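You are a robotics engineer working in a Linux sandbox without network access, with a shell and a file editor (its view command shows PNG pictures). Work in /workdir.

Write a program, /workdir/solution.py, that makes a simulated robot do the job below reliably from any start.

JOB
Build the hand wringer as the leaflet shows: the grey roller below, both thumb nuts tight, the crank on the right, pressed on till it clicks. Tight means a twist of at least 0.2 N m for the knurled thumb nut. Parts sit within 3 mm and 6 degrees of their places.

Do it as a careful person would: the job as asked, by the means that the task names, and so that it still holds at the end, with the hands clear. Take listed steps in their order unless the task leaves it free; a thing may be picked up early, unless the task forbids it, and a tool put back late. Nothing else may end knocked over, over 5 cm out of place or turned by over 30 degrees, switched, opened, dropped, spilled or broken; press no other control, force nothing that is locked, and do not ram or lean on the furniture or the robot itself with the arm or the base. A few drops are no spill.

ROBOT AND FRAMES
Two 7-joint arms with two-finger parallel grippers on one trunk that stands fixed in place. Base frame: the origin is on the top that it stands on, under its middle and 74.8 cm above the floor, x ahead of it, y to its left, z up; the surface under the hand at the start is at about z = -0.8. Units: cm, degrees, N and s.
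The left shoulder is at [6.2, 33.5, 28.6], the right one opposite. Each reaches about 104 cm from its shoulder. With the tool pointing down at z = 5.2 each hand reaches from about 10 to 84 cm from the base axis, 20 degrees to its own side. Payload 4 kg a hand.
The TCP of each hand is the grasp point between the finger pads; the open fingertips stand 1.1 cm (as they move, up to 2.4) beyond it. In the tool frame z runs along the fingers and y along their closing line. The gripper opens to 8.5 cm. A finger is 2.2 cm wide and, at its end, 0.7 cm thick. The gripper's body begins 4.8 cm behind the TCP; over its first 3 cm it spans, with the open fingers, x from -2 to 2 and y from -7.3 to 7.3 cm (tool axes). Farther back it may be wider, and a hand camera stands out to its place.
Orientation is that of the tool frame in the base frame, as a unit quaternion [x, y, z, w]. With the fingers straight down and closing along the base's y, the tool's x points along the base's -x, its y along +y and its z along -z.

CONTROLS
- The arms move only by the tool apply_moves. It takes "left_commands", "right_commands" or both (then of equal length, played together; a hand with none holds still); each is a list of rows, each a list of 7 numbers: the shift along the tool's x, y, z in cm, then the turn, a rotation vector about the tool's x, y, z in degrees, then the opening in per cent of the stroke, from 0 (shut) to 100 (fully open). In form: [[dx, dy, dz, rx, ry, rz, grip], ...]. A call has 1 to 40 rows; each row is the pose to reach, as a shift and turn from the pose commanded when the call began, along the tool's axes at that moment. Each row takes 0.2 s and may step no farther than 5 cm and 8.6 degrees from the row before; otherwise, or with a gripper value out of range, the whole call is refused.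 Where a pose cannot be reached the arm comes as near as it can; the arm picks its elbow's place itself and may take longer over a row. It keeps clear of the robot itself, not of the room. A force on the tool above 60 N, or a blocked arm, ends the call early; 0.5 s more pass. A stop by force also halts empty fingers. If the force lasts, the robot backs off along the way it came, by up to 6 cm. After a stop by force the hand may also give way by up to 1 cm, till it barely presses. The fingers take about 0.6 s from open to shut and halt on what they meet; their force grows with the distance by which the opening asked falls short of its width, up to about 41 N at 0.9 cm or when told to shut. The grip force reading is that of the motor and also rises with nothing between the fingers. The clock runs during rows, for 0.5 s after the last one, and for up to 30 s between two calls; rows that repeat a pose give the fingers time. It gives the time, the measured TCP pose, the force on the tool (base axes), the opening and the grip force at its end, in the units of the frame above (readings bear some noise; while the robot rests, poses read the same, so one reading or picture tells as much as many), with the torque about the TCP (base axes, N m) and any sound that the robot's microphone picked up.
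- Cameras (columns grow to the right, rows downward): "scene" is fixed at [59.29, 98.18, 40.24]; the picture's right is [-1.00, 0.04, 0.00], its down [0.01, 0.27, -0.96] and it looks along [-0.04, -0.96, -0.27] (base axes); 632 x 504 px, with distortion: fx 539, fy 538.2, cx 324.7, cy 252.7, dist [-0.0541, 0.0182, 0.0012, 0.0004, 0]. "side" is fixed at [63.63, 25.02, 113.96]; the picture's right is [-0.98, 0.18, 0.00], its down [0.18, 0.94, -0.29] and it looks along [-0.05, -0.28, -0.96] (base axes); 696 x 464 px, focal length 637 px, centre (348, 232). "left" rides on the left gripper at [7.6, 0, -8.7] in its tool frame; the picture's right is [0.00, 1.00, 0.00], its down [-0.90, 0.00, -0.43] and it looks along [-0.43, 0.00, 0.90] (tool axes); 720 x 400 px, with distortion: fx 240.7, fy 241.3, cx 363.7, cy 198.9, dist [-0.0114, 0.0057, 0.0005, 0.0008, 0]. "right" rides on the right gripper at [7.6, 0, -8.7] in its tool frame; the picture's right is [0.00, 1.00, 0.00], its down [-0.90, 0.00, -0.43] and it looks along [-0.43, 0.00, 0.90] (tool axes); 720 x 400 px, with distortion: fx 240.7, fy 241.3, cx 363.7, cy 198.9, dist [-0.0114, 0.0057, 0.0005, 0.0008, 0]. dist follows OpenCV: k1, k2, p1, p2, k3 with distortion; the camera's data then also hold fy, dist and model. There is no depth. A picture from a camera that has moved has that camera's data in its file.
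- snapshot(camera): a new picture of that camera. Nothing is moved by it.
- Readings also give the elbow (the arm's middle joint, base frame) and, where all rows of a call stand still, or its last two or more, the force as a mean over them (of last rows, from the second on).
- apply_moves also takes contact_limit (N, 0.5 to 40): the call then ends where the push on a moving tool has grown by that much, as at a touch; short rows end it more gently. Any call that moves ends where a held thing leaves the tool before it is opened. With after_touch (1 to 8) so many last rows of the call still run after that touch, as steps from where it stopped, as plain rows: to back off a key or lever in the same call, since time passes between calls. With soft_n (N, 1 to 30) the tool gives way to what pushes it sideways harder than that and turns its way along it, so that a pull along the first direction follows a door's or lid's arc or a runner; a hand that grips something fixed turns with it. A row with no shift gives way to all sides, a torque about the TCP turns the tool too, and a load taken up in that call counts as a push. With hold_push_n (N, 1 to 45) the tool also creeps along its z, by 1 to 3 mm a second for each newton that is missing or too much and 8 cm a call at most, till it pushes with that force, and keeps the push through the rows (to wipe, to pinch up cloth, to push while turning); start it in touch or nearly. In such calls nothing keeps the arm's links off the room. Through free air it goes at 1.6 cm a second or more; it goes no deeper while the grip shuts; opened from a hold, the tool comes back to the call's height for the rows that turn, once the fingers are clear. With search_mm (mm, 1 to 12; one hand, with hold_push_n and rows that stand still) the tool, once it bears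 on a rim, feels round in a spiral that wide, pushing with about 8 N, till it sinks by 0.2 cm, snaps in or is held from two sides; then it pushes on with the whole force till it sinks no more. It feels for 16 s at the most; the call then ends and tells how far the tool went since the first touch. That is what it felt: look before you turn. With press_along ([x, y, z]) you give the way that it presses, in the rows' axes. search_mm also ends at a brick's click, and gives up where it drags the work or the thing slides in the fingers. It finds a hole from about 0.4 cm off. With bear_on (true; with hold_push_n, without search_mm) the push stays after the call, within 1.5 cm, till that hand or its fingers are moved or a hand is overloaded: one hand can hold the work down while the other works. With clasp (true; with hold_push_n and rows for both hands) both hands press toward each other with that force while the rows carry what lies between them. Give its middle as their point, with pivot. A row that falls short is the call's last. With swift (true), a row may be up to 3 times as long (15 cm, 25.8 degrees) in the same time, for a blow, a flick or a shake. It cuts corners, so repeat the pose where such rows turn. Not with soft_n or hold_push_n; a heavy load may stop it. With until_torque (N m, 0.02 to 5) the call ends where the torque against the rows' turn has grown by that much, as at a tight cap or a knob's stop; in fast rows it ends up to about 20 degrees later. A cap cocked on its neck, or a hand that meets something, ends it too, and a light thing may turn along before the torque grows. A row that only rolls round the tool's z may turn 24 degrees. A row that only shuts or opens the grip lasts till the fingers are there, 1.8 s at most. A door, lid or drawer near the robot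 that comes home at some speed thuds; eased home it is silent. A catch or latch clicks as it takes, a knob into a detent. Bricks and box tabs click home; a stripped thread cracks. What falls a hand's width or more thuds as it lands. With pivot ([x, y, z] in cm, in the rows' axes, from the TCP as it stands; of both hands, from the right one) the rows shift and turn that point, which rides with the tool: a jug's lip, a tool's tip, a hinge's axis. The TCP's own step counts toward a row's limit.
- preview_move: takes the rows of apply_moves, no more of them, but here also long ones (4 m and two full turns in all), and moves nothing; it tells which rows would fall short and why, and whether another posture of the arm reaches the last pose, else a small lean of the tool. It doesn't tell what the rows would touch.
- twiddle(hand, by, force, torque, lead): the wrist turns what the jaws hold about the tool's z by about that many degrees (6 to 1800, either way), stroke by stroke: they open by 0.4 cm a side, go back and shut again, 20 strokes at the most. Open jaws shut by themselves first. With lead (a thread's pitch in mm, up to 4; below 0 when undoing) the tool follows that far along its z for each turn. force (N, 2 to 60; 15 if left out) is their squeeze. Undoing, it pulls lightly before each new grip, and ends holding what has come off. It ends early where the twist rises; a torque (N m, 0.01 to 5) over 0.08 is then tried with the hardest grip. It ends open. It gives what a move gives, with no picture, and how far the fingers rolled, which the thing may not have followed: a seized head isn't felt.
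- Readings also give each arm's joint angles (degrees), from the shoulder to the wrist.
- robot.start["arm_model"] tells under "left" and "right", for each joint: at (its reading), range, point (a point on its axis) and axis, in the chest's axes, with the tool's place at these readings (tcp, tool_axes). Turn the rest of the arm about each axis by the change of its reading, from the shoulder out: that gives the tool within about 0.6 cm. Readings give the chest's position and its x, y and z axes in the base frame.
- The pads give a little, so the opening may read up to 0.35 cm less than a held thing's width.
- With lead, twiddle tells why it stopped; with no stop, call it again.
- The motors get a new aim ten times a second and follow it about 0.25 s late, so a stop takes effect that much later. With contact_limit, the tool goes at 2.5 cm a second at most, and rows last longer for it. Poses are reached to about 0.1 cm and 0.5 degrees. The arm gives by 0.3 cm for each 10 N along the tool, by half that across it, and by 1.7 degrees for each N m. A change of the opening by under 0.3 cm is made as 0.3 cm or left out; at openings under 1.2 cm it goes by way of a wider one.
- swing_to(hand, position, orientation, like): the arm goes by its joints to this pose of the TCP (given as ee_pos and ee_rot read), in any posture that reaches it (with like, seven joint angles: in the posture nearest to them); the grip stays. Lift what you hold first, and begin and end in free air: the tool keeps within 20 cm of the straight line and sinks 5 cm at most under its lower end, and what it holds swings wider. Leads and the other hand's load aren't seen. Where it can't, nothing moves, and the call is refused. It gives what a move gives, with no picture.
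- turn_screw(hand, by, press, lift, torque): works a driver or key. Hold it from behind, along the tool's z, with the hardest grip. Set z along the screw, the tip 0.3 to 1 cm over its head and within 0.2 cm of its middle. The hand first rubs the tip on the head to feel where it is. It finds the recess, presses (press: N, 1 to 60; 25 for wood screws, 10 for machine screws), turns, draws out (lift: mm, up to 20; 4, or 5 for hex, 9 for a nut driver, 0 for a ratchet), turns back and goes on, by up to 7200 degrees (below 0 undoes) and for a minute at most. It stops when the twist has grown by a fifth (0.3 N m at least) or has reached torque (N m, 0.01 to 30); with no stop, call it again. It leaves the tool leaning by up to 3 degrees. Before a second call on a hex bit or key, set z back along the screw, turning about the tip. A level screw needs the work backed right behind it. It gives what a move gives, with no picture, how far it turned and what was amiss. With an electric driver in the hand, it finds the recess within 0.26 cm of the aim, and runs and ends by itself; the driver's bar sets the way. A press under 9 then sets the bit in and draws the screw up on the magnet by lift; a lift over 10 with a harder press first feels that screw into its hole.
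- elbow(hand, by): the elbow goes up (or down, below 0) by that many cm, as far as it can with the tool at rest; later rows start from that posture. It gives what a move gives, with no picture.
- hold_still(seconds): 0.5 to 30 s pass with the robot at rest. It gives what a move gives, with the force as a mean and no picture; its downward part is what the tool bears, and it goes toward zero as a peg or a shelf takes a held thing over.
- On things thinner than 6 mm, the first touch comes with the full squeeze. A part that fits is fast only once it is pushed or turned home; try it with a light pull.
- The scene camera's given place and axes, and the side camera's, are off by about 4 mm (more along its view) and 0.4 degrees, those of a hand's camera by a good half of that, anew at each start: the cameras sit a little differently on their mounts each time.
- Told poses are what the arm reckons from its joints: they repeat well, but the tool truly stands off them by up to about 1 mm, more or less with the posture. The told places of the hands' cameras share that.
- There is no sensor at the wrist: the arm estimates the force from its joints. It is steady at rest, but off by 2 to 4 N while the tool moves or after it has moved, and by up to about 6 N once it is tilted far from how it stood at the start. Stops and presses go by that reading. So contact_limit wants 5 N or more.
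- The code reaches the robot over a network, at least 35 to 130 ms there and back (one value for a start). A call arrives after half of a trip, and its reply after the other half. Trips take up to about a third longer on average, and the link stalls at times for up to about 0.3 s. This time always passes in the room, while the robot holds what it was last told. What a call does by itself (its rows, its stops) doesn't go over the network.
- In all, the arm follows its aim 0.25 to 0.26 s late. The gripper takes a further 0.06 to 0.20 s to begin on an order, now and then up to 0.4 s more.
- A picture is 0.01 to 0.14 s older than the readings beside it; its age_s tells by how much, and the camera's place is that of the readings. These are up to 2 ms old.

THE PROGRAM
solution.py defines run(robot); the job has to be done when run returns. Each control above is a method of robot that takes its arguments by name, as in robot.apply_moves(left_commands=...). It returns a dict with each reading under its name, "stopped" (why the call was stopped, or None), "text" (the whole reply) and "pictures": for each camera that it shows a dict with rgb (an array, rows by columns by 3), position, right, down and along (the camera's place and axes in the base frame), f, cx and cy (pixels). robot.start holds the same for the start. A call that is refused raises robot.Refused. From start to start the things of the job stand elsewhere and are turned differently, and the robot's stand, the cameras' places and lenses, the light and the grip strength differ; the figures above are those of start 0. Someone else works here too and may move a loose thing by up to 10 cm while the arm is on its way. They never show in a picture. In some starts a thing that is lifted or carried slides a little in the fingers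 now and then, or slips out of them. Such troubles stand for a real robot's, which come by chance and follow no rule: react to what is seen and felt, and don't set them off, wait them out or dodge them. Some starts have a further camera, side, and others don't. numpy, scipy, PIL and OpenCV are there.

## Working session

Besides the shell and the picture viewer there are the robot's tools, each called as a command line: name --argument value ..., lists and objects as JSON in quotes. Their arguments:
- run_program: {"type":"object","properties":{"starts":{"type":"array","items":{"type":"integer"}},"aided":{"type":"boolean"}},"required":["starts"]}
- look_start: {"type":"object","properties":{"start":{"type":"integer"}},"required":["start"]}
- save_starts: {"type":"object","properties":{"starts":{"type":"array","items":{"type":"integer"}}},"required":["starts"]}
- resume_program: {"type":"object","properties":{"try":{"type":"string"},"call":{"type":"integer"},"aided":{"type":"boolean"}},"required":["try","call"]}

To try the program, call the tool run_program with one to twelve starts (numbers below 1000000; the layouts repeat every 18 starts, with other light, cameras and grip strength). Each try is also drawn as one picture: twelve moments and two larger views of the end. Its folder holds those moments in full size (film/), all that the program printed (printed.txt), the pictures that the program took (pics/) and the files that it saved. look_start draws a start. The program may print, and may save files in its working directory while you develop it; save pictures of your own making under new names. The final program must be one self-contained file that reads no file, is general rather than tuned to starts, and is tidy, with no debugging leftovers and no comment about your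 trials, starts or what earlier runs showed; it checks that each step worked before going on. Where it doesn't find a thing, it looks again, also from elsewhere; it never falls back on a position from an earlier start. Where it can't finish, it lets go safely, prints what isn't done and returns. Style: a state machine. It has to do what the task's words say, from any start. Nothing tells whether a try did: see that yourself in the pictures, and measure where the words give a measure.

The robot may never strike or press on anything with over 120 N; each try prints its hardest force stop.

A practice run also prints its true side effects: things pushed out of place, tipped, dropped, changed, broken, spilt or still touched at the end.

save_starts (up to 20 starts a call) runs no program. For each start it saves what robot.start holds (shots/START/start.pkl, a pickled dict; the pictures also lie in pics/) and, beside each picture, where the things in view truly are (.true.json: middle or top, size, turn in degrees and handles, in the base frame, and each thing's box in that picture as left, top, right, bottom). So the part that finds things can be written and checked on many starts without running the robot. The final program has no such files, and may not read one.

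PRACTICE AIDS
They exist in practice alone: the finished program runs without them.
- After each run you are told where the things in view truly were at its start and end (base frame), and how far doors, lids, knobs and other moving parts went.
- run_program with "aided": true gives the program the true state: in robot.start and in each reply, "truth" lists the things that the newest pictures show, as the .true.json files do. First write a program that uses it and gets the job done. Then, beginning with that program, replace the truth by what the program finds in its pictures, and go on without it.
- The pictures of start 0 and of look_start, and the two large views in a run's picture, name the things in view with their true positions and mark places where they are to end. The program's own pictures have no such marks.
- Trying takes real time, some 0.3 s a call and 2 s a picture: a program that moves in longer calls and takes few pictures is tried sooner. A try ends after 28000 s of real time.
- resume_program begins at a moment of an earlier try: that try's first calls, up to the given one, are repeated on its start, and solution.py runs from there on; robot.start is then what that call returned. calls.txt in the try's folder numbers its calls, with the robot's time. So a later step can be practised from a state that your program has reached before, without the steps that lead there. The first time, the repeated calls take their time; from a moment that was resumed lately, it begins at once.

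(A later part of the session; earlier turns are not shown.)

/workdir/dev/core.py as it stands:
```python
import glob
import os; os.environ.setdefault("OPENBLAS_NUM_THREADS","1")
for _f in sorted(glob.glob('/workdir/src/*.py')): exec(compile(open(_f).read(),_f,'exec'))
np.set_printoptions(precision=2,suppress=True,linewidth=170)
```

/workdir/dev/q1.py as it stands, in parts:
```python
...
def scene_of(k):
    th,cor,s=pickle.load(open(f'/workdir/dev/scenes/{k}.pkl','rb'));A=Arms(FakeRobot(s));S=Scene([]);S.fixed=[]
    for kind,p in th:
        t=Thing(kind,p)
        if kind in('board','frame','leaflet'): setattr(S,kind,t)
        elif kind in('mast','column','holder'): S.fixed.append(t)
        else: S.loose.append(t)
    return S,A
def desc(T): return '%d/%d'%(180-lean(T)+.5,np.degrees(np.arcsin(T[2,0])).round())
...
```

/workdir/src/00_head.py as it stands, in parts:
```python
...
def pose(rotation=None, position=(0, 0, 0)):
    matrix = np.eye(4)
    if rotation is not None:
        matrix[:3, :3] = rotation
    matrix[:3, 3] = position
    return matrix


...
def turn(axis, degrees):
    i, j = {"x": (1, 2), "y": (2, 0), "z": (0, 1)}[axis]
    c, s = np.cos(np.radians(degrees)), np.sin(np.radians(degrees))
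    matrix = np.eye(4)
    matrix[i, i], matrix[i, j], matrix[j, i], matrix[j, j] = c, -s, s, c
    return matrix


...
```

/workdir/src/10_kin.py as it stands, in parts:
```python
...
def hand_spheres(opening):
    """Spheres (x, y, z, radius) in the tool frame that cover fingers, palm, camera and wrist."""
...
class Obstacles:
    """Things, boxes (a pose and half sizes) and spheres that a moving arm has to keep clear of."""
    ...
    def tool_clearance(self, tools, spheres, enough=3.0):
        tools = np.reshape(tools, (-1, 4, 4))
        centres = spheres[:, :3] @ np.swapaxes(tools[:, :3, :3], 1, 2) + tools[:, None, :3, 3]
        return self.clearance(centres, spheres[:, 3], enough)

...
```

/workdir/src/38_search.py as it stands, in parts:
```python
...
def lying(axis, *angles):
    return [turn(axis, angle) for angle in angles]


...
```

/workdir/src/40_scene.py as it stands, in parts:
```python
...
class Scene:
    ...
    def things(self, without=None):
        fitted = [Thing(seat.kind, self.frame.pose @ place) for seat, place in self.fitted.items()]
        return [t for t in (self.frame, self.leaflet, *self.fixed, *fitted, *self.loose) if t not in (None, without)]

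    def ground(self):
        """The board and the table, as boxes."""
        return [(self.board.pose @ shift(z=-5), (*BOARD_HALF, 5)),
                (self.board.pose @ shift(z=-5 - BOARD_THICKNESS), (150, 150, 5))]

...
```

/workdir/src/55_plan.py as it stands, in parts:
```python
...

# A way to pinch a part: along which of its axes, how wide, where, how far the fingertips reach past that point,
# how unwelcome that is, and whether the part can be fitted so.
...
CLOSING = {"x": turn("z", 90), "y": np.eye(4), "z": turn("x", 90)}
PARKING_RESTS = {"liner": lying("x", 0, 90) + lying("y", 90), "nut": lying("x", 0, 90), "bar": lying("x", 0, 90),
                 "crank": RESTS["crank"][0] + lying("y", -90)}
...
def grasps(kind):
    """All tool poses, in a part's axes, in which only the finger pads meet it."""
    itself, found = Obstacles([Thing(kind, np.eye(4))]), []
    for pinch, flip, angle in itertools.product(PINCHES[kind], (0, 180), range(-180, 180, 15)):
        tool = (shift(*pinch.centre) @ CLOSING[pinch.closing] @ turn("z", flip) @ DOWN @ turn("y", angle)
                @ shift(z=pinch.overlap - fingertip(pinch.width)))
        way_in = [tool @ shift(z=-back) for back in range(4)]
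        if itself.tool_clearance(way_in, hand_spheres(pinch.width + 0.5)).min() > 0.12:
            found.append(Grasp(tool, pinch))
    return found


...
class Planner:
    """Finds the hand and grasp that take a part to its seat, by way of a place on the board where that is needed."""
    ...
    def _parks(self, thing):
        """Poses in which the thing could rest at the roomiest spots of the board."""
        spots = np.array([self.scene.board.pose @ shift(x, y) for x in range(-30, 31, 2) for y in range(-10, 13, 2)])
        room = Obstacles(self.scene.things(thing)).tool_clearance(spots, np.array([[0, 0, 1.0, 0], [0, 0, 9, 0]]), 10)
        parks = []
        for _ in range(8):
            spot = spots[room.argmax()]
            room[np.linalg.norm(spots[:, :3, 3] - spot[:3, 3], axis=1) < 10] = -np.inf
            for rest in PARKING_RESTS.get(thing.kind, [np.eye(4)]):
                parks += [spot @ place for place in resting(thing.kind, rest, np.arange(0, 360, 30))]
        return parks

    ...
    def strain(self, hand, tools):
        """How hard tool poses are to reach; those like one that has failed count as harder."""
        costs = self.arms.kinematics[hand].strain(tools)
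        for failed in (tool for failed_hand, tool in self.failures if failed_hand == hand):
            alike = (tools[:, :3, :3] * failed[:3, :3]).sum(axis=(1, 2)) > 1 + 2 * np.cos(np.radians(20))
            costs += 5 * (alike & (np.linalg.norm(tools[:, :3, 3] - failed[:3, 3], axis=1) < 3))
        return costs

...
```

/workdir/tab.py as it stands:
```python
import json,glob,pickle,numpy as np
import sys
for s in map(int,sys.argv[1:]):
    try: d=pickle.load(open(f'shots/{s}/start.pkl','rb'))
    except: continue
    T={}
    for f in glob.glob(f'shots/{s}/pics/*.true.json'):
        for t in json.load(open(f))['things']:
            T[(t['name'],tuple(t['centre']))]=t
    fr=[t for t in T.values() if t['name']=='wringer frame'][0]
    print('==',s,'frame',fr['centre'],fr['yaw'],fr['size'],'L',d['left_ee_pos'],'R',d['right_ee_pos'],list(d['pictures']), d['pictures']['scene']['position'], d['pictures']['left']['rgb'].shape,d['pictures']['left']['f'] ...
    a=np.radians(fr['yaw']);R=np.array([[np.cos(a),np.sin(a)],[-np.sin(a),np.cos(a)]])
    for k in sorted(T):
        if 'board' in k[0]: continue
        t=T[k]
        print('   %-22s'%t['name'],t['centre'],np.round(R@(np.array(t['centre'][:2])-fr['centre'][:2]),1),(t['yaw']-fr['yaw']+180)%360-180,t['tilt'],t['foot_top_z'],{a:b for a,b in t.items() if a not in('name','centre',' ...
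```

```bash
cd /workdir/dev && python3 ../tab.py 2>/dev/null; cd .. && python3 tab.py 7 | cut -c1-120; cd dev; cat > q4.py <<'E'
from q1 import *
S,A=scene_of(7);P=Planner(S,A)
t=[t for t in S.loose if t.kind=='bar'][0]
for g in grasps('bar'):
    T=t.pose@g.tool
    if T[2,2]<-.45 and g.pinch.fitting and g.pinch.centre[0]!=0 and g.pinch.overlap<.5:
        sp=hand_spheres(g.pinch.width+.8)
        print('    ',g.pinch.centre,desc(T),[(x.kind,round(Obstacles([x]).tool_clearance(T,sp)[0],2)) for x in S.things(t) if Obstacles([x]).tool_clearance(T,sp)[0]<1],Obstacles(boxes=S.ground()).tool_clearance(T,sp),[(A.kinematics[h].strain(T),np.linalg.norm(T[:3,3]-T[:3,2]*A.kinematics[h].hand-A.kinematics[h].shoulder).round(1)) for h in HANDS])
k=A.kinematics['left'];print(k.upper,k.fore,k.hand,k.limits)
E
python3 q4.py
```

```text
== 7 frame [54.2, 13.6, 8.4] 179.0 [22.0, 12.0, 15.6] L [41.12, 35.51, 36.57] R [37.39, -3.59, 34.93] ['scene', 'right',
   bearing liner          [62.1, 32.4, 4.7] [ -7.6 -18.9] -107.0 0 [0.6, 8.8] 
   bearing liner          [71.8, 21.2, 4.7] [-17.5  -7.9] -104.0 0 [0.6, 8.8] 
   grey roller            [78.0, 26.6, 2.6] [-23.6 -13.4] -90.0 90 [0.6, 4.6] 
   hand wringer leaflet   [46.3, -11.1, 13.0] [ 7.5 24.8] -1.0 0 [-0.3, 26.2] 
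   knurled thumb nut      [54.2, 26.7, 1.5] [  0.2 -13.1] -49.0 0 [0.6, 2.3] 
   knurled thumb nut      [69.3, 33.0, 1.5] [-14.8 -19.7] -101.0 0 [0.6, 2.3] 
   pressure block         [19.7, 5.1, 3.1] [34.3  9.1] -41.0 0 [0.6, 5.6] 
   pressure block         [90.0, 20.9, 3.1] [-35.7  -7.9] -32.0 0 [0.6, 5.6] 
   top bar                [83.3, 1.8, 1.8] [-29.3  11.3] 90.0 0 [0.6, 3.0] 
   wringer crank          [27.5, 13.0, 1.7] [26.7  1.1] 121.0 88 [0.1, 3.3] 
   wringer frame          [54.2, 13.6, 8.4] [0. 0.] 0.0 0 [0.6, 16.3] 
   wringer spring         [23.7, 22.1, 1.7] [30.6 -8. ] 22.0 0 [0.6, 2.8] 
   wringer spring         [38.2, 3.1, 1.7] [15.8 10.8] -160.0 0 [0.6, 2.8] 
   yellow roller          [32.0, 27.5, 2.6] [ 22.4 -13.5] -90.0 90 [0.6, 4.6] 
     (-2.5, 0, 1.7) 60/-60 [('grey roller', np.float64(0.59)), ('block', np.float64(0.73))] [-2.2] [(array([inf]), np.float64(78.3)), (array([inf]), np.float64(102.5))]
     (-2.5, 0, 1.7) 45/-45 [] [0.92] [(array([inf]), np.float64(77.9)), (array([inf]), np.float64(98.6))]
     (-2.5, 0, 1.7) 30/-30 [] [1.1] [(array([inf]), np.float64(78.6)), (array([inf]), np.float64(94.5))]
     (-2.5, 0, 1.7) 15/-15 [] [1.3] [(array([inf]), np.float64(80.2)), (array([inf]), np.float64(90.2))]
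     (-2.5, 0, 1.7) 0/0 [] [1.49] [(array([inf]), np.float64(82.8)), (array([inf]), np.float64(86.1))]
     (-2.5, 0, 1.7) 15/15 [] [1.3] [(array([inf]), np.float64(86.0)), (array([inf]), np.float64(82.6))]
     (-2.5, 0, 1.7) 30/30 [] [1.1] [(array([inf]), np.float64(89.5)), (array([inf]), np.float64(79.9))]
     (-2.5, 0, 1.7) 45/45 [] [0.92] [(array([inf]), np.float64(93.1)), (array([inf]), np.float64(78.3))]
     (-2.5, 0, 1.7) 60/60 [] [0.76] [(array([inf]), np.float64(96.6)), (array([inf]), np.float64(78.1))]
     (-2.5, 0, 1.7) 45/-45 [] [0.92] [(array([inf]), np.float64(93.1)), (array([inf]), np.float64(78.3))]
     (-2.5, 0, 1.7) 30/-30 [] [1.1] [(array([inf]), np.float64(89.5)), (array([inf]), np.float64(79.9))]
     (-2.5, 0, 1.7) 15/-15 [] [1.3] [(array([inf]), np.float64(86.0)), (array([inf]), np.float64(82.6))]
     (-2.5, 0, 1.7) 0/0 [] [1.49] [(array([inf]), np.float64(82.8)), (array([inf]), np.float64(86.1))]
     (-2.5, 0, 1.7) 15/15 [] [1.3] [(array([inf]), np.float64(80.2)), (array([inf]), np.float64(90.2))]
     (-2.5, 0, 1.7) 30/30 [] [1.1] [(array([inf]), np.float64(78.6)), (array([inf]), np.float64(94.5))]
     (-2.5, 0, 1.7) 45/45 [] [0.92] [(array([inf]), np.float64(77.9)), (array([inf]), np.float64(98.6))]
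     (-2.5, 0, 1.7) 60/60 [] [0.77] [(array([inf]), np.float64(78.3)), (array([inf]), np.float64(102.5))]
     (2.5, 0, 1.7) 45/-45 [] [1.34] [(array([inf]), np.float64(78.3)), (array([inf]), np.float64(95.6))]
     (2.5, 0, 1.7) 30/-30 [] [1.42] [(array([inf]), np.float64(79.4)), (array([inf]), np.float64(91.7))]
     (2.5, 0, 1.7) 15/-15 [] [1.57] [(array([inf]), np.float64(81.6)), (array([inf]), np.float64(87.7))]
     (2.5, 0, 1.7) 0/0 [] [1.75] [(array([inf]), np.float64(84.6)), (array([inf]), np.float64(84.0))]
     (2.5, 0, 1.7) 15/15 [] [1.95] [(array([inf]), np.float64(88.2)), (array([inf]), np.float64(80.9))]
     (2.5, 0, 1.7) 30/30 [] [1.99] [(array([inf]), np.float64(92.1)), (array([inf]), np.float64(78.7))]
     (2.5, 0, 1.7) 45/45 [] [1.81] [(array([inf]), np.float64(95.9)), (array([inf]), np.float64(77.5))]
     (2.5, 0, 1.7) 60/60 [] [1.66] [(array([inf]), np.float64(99.6)), (array([inf]), np.float64(77.6))]
     (2.5, 0, 1.7) 60/-60 [] [-1.33] [(array([inf]), np.float64(99.6)), (array([inf]), np.float64(77.6))]
     (2.5, 0, 1.7) 45/-45 [] [1.81] [(array([inf]), np.float64(95.9)), (array([inf]), np.float64(77.5))]
     (2.5, 0, 1.7) 30/-30 [] [1.99] [(array([inf]), np.float64(92.1)), (array([inf]), np.float64(78.7))]
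     (2.5, 0, 1.7) 15/-15 [] [1.95] [(array([inf]), np.float64(88.2)), (array([inf]), np.float64(80.9))]
     (2.5, 0, 1.7) 0/0 [] [1.75] [(array([inf]), np.float64(84.6)), (array([inf]), np.float64(84.0))]
     (2.5, 0, 1.7) 15/15 [] [1.57] [(array([inf]), np.float64(81.6)), (array([inf]), np.float64(87.7))]
     (2.5, 0, 1.7) 30/30 [] [1.42] [(array([inf]), np.float64(79.4)), (array([inf]), np.float64(91.7))]
     (2.5, 0, 1.7) 45/45 [] [1.34] [(array([inf]), np.float64(78.3)), (array([inf]), np.float64(95.6))]
     (2.5, 0, 1.7) 60/60 [] [1.22] [(array([inf]), np.float64(78.4)), (array([inf]), np.float64(99.3))]
42.07713923340761 31.429471777976175 30.950075978681582 [[-175.  175.]
 [-126.  126.]
 [-175.  175.]
 [   2.  145.]
 [-175.  175.]
 [-117.  117.]
 [-175.  175.]]
```

```bash
cd /workdir && python3 - <<'E'
p='src/55_plan.py';s=open(p).read()
a=s.index('# A way to pinch');b=s.index('PARKING_RESTS')
s=s[:a]+'''# A way to pinch a part: axes whose y is the closing line, how wide it is there, where, how far the fingertips reach
# past that point, how unwelcome that pinch is, and whether the part can be fitted with it.
Pinch = namedtuple("Pinch", "axes width centre overlap cost fitting")
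ALONG_X, ALONG_Y, ALONG_Z = turn("z", 90), np.eye(4), turn("x", 90)
ASKEW = lying("x", -20, 20)
ROLLER_PINCHES = [Pinch(ALONG_Y, 4.0, (x, 0, 0), 0.9, abs(x) / 4, True) for x in (-3.5, -2, 0, 2, 3.5)]
PINCHES = {
    "liner": [Pinch(ALONG_X, 2.3, (0, 0, 6.9), 0.8, 0, True),
              *(Pinch(ALONG_X, 2.3, (0, 0, z), 0.8, 0.2, False) for z in (1.3, 4.1)),
              *(Pinch(ALONG_Y, 3.4, (0, 0, z), 0.2, 1, False) for z in (1.3, 6.9)),
              Pinch(ALONG_Y, 3.4, (0, 0, 4.1), 0.3, 0.5, False),
              *(Pinch(axes @ skew, width + 0.3, (0, 0, 4.1), 0.0, 5, False)
                for axes, width in ((ALONG_X, 2.3), (ALONG_Y, 3.4)) for skew in lying("z", -15, 15))],
    "block": [Pinch(ALONG_X, 2.3, (0, 0, 2.48), 0.5, 0, True), Pinch(ALONG_Y, 3.4, (0, 0, 2.48), 0.4, 0.5, False),
              *(Pinch(axes, 0.95, (0, 0, 4.4), 0.5, 1.5, False) for axes in lying("z", 0, 45, 90, 135))],
    "spring": [Pinch(ALONG_X, 1.9, (0, 0, 1.3), 0.7, 0, True), Pinch(ALONG_X, 1.9, (0, 0, 1.1), 0.0, 1, False)],
    "nut": [Pinch(ALONG_X, 2.58, (0, 0, 1.15), 0.65, 0, True), Pinch(ALONG_X, 2.58, (0, 0, 1.2), 0.3, 1, False)],
    "bar": [*(Pinch(ALONG_Y, 1.6, (x, 0, 1.7), overlap, abs(x) / 8 + cost, True)
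              for x in (-2.5, 0, 2.5) for overlap, cost in ((0.7, 0), (0.2, 1))),
            *(Pinch(skew, 1.9, (0, 0, 1.75), 0.5, 4, False) for skew in ASKEW),
            Pinch(ALONG_Y, 2.0, (0, 0, 0.4), 0.5, 1, False), Pinch(ALONG_Z, 2.32, (0, 0, 1.16), 0.6, 1, False)],
    "grey roller": ROLLER_PINCHES,
    "yellow roller": ROLLER_PINCHES,
    "crank": [Pinch(ALONG_Z, 2.36, (2.15, 0, 0), 0.65, 0, True), Pinch(ALONG_Z, 2.36, (1.9, 0, 0), 0.2, 1, True),
              *(Pinch(ALONG_Z @ skew, 2.36, (2.15, 0, 0), 0.3, 2, True) for skew in ASKEW),
              Pinch(ALONG_Y, 2.36, (1.4, 0, 0), 0.5, 0, True), Pinch(ALONG_X, 0.78, (0.39, 0, -3.0), 0.4, 1, False)],
}
'''+s[b:]
s=s.replace('CLOSING[pinch.closing]','pinch.axes').replace('for _ in range(8):\n            spot','for _ in range(6):\n            spot')
open(p,'w').write(s)
E
cd dev && python3 q1.py 7 9 1
```

```text
7 17s li:L1 li:FAIL gr:L1(15/15>15/15) ye:R1(15/15>15/15) bl:L1 bl:L10(30/30>30/30)+L1 sp:L1 sp:R1 ba:FAIL nu:L1 nu:L1(1/0>0/0) cr:L5(13/13>15/15)
9 19s li:L1 li:L21(30/30>30/30)+L12(30/30>60/-60)+L1 gr:L1(15/15>15/15) ye:R1(15/15>15/15) bl:L1(2/1>0/0) bl:R1 sp:L1 sp:R1 ba:L4(27/27>30/30) nu:L1 nu:L1 cr:L5(13/-13>21/-14)
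1 19s li:L1 li:L24(30/30>30/30)+R13(30/-30>60/60)+L1 gr:L1(15/15>15/15) ye:R1(15/15>15/15) bl:R1 bl:L1 sp:R1 sp:R1 ba:R1(15/15>15/15) nu:L1 nu:L1 cr:R14(5/-4>5/-4)+L4(5/2>15/0)
```

```bash
cd /workdir/dev && sed -i 's/and g.pinch.fitting and g.pinch.centre\[0\]!=0 and g.pinch.overlap<.5/and g.pinch.cost==4/' q4.py && python3 q4.py | head -12
```

```text
     (0, 0, 1.75) 20/0 [] [0.68] [(array([inf]), np.float64(94.1)), (array([inf]), np.float64(95.2))]
     (0, 0, 1.75) 20/0 [] [0.68] [(array([inf]), np.float64(94.1)), (array([inf]), np.float64(95.2))]
     (0, 0, 1.75) 20/0 [] [0.68] [(array([inf]), np.float64(73.2)), (array([inf]), np.float64(74.9))]
     (0, 0, 1.75) 20/0 [] [0.68] [(array([inf]), np.float64(73.2)), (array([inf]), np.float64(74.9))]
42.07713923340761 31.429471777976175 30.950075978681582 [[-175.  175.]
 [-126.  126.]
 [-175.  175.]
 [   2.  145.]
 [-175.  175.]
 [-117.  117.]
 [-175.  175.]]
```

```bash
cd /workdir && sed -i 's/Pinch(skew, 1.9, (0, 0, 1.75), 0.5, 4, False)/Pinch(skew, 2.1, (0, 0, 1.8), 0.3, 4, False)/' src/55_plan.py && cd dev && python3 q4.py | head -20 && python3 q1.py 7; grep -n "twiddle" -r ../runs/00[3-6]*/printed.txt | cut -c1-600 | head; cat xlib.py | head -60
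```

```text
     (0, 0, 1.8) 25/-14 [] [0.71] [(array([inf]), np.float64(91.3)), (array([inf]), np.float64(98.4))]
     (0, 0, 1.8) 20/0 [] [0.89] [(array([inf]), np.float64(94.1)), (array([inf]), np.float64(95.3))]
     (0, 0, 1.8) 25/14 [] [0.7] [(array([inf]), np.float64(96.8)), (array([inf]), np.float64(92.0))]
     (0, 0, 1.8) 25/-14 [] [0.7] [(array([inf]), np.float64(96.8)), (array([inf]), np.float64(92.0))]
     (0, 0, 1.8) 20/0 [] [0.89] [(array([inf]), np.float64(94.1)), (array([inf]), np.float64(95.3))]
     (0, 0, 1.8) 25/14 [] [0.71] [(array([inf]), np.float64(91.3)), (array([inf]), np.float64(98.4))]
     (0, 0, 1.8) 25/-14 [] [0.7] [(array([0.04]), np.float64(70.3)), (array([inf]), np.float64(79.6))]
     (0, 0, 1.8) 20/0 [] [0.89] [(array([inf]), np.float64(73.1)), (array([inf]), np.float64(74.8))]
     (0, 0, 1.8) 25/14 [] [0.7] [(array([inf]), np.float64(77.3)), (array([1.14]), np.float64(71.4))]
     (0, 0, 1.8) 25/-14 [] [0.7] [(array([inf]), np.float64(77.3)), (array([1.14]), np.float64(71.4))]
     (0, 0, 1.8) 20/0 [] [0.89] [(array([inf]), np.float64(73.1)), (array([inf]), np.float64(74.8))]
     (0, 0, 1.8) 25/14 [] [0.7] [(array([0.04]), np.float64(70.3)), (array([inf]), np.float64(79.6))]
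42.07713923340761 31.429471777976175 30.950075978681582 [[-175.  175.]
 [-126.  126.]
 [-175.  175.]
 [   2.  145.]
 [-175.  175.]
 [-117.  117.]
 [-175.  175.]]
7 17s li:L1 li:FAIL gr:L1(15/15>15/15) ye:R1(15/15>15/15) bl:L1 bl:L10(30/30>30/30)+L1 sp:L1 sp:R1 ba:L19(25/14>25/14)+R1(15/15>15/15) nu:L1 nu:L1(1/0>0/0) cr:L5(13/13>15/15)
../runs/003_start17/printed.txt:114:>>> twiddle 2.16 ['stopped', 'text', 'time', 'left_ee_pos', 'left_ee_rot', 'left_force', 'left_mean force', 'left_torque', 'left_opening', 'left_grip_force', 'left_joint angles', 'left_elbow', 'right_ee_pos', 'right_ee_rot', 'right_force', 'right_mean force', 'right_torque', 'right_opening', 'right_grip_force', 'right_joint angles', 'right_elbow', 'chest position', 'chest axes', 'fingers rolled', 'strokes', 'truth', 'pictures'] []
import numpy as np, pickle
from scipy.spatial.transform import Rotation as Rot
def T_(R=None,p=(0,0,0)):
    T=np.eye(4)
    if R is not None: T[:3,:3]=R
    T[:3,3]=p; return T
def rz(a): return Rot.from_euler('z',a,degrees=True).as_matrix()
def rx(a): return Rot.from_euler('x',a,degrees=True).as_matrix()
def ry(a): return Rot.from_euler('y',a,degrees=True).as_matrix()
inv=np.linalg.inv
DOWN=np.diag([-1.,1,-1])
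def unit(v): v=np.array(v,float); return v/np.linalg.norm(v)
CAM=T_(np.array([[0,1,0],[-0.9026,0,-0.4305],[-0.4305,0,0.9026]]).T,[7.6,0,-8.7])
class X:
    def __init__(s,robot): s.r=robot; s.last=robot.start; s.log=[]; s.n=0; s.grip={h:min(100,s.last[h+'_opening']/8.5*100) if s.last[h+'_grip_force']<10 else 0 for h in('left','right')}; s.jl=[]
    def pose(s,h): return T_(Rot.from_quat(s.last[h+'_ee_rot']).as_matrix(),s.last[h+'_ee_pos'])
    def move(s,h,Ts,grip=None,step=4.5,turn=8.3,hold=0,**k):
        if grip is not None: s.grip[h]=grip
        if not isinstance(Ts,list): Ts=[Ts]
        P=[];A=s.pose(h)
        for B in Ts:
            rv=Rot.from_matrix(A[:3,:3].T@B[:3,:3]).as_rotvec();d=B[:3,3]-A[:3,3]
            n=int(max(1,np.ceil(np.linalg.norm(d)/step),np.ceil(np.degrees(np.linalg.norm(rv))/turn)))
            P+=[T_(A[:3,:3]@Rot.from_rotvec(rv*i/n).as_matrix(),A[:3,3]+d*i/n) for i in range(1,n+1)];A=B
        P+=[P[-1]]*hold
        for i in range(0,len(P),40):
            Ai=inv(s.pose(h));rows=[]
            for B in P[i:i+40]:
                D=Ai@B;rows.append([*map(float,D[:3,3]),*map(float,Rot.from_matrix(D[:3,:3]).as_rotvec(degrees=True)),float(s.grip[h])])
            q0=s.last[h+'_joint angles']
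            s.last=s.r.apply_moves(**{h+'_commands':rows},**k)
            s.jl.append((h,q0,P[i:i+40],s.last[h+'_joint angles']))
            if s.last['stopped']: print('STOP',s.last['stopped']);break
        e=inv(s.pose(h))@P[-1]
        if np.linalg.norm(e[:3,3])>0.3: print('short',np.round(e[:3,3],2),s.last[h+'_joint angles'])
        return s.last
    def show(s,h,tag=''):
        l=s.last;print(tag,l['time'],l[h+'_ee_pos'],'F',l[h+'_force'],'M',l[h+'_torque'],'o',l[h+'_opening'],l[h+'_grip_force'],{k:v for k,v in l.items() if v and not k.startswith(('left','right','chest','text','time','truth','pict'))})
    def snap(s,h,tag=''):
        r=s.r.snapshot(camera=h);p=dict(r['pictures'][h]);p.update(tag=tag,cam=h,left=s.pose('left'),rightT=s.pose('right'),truth=r.get('truth'),lo=s.last['left_opening'],ro=s.last['right_opening'])
        s.log.append(p);return p
    def view(s,h,target,dist,az,el,roll=0,tag='',**k):
        """camera at dist from target, direction az/el; fingers below in the picture"""
        d=-np.array([np.cos(np.radians(el))*np.cos(np.radians(az)),np.cos(np.radians(el))*np.sin(np.radians(az)),np.sin(np.radians(el))])
        r=np.array([-np.sin(np.radians(az)),np.cos(np.radians(az)),0]);R=np.array([r,np.cross(d,r),d]).T@rz(roll)
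        s.move(h,T_(R,np.array(target)-d*dist)@inv(CAM),**k);return s.snap(h,tag)
    def save(s): pickle.dump(s.log,open('log.pkl','wb'));pickle.dump((s.r.start.get('arm_model'),s.jl),open('jl.pkl','wb'))
def things(tr,name): return [t for t in tr if t['name']==name]
import core
from core import shift,turn,carry,line
class Y(X):
    """exploration with joint-space travel via a high via point"""
    def __init__(s,robot,am=None):
        super().__init__(robot);am=robot.start.get('arm_model') or pickle.load(open('/workdir/shots/0/start.pkl','rb'))['arm_model']
        s.k={h:core.Kinematics(am[h],shift(0,0,28.6)) for h in am}
    def q(s,h): return np.array(s.last[h+'_joint angles'])
    def goto(s,h,T,grip=None):
        k=s.k[h];J,a=k.postures(T);J=J[0];c=np.where(k.slack(J)>2,a[0]+np.abs(J-s.q(h)).max(1)/100,np.inf)
        if not np.isfinite(c.min()): print('unreachable',h,T[:3,3]);return False
        q=J[c.argmin()];f=k.follow(q,[T]);q=q if f is None else f[0]
```

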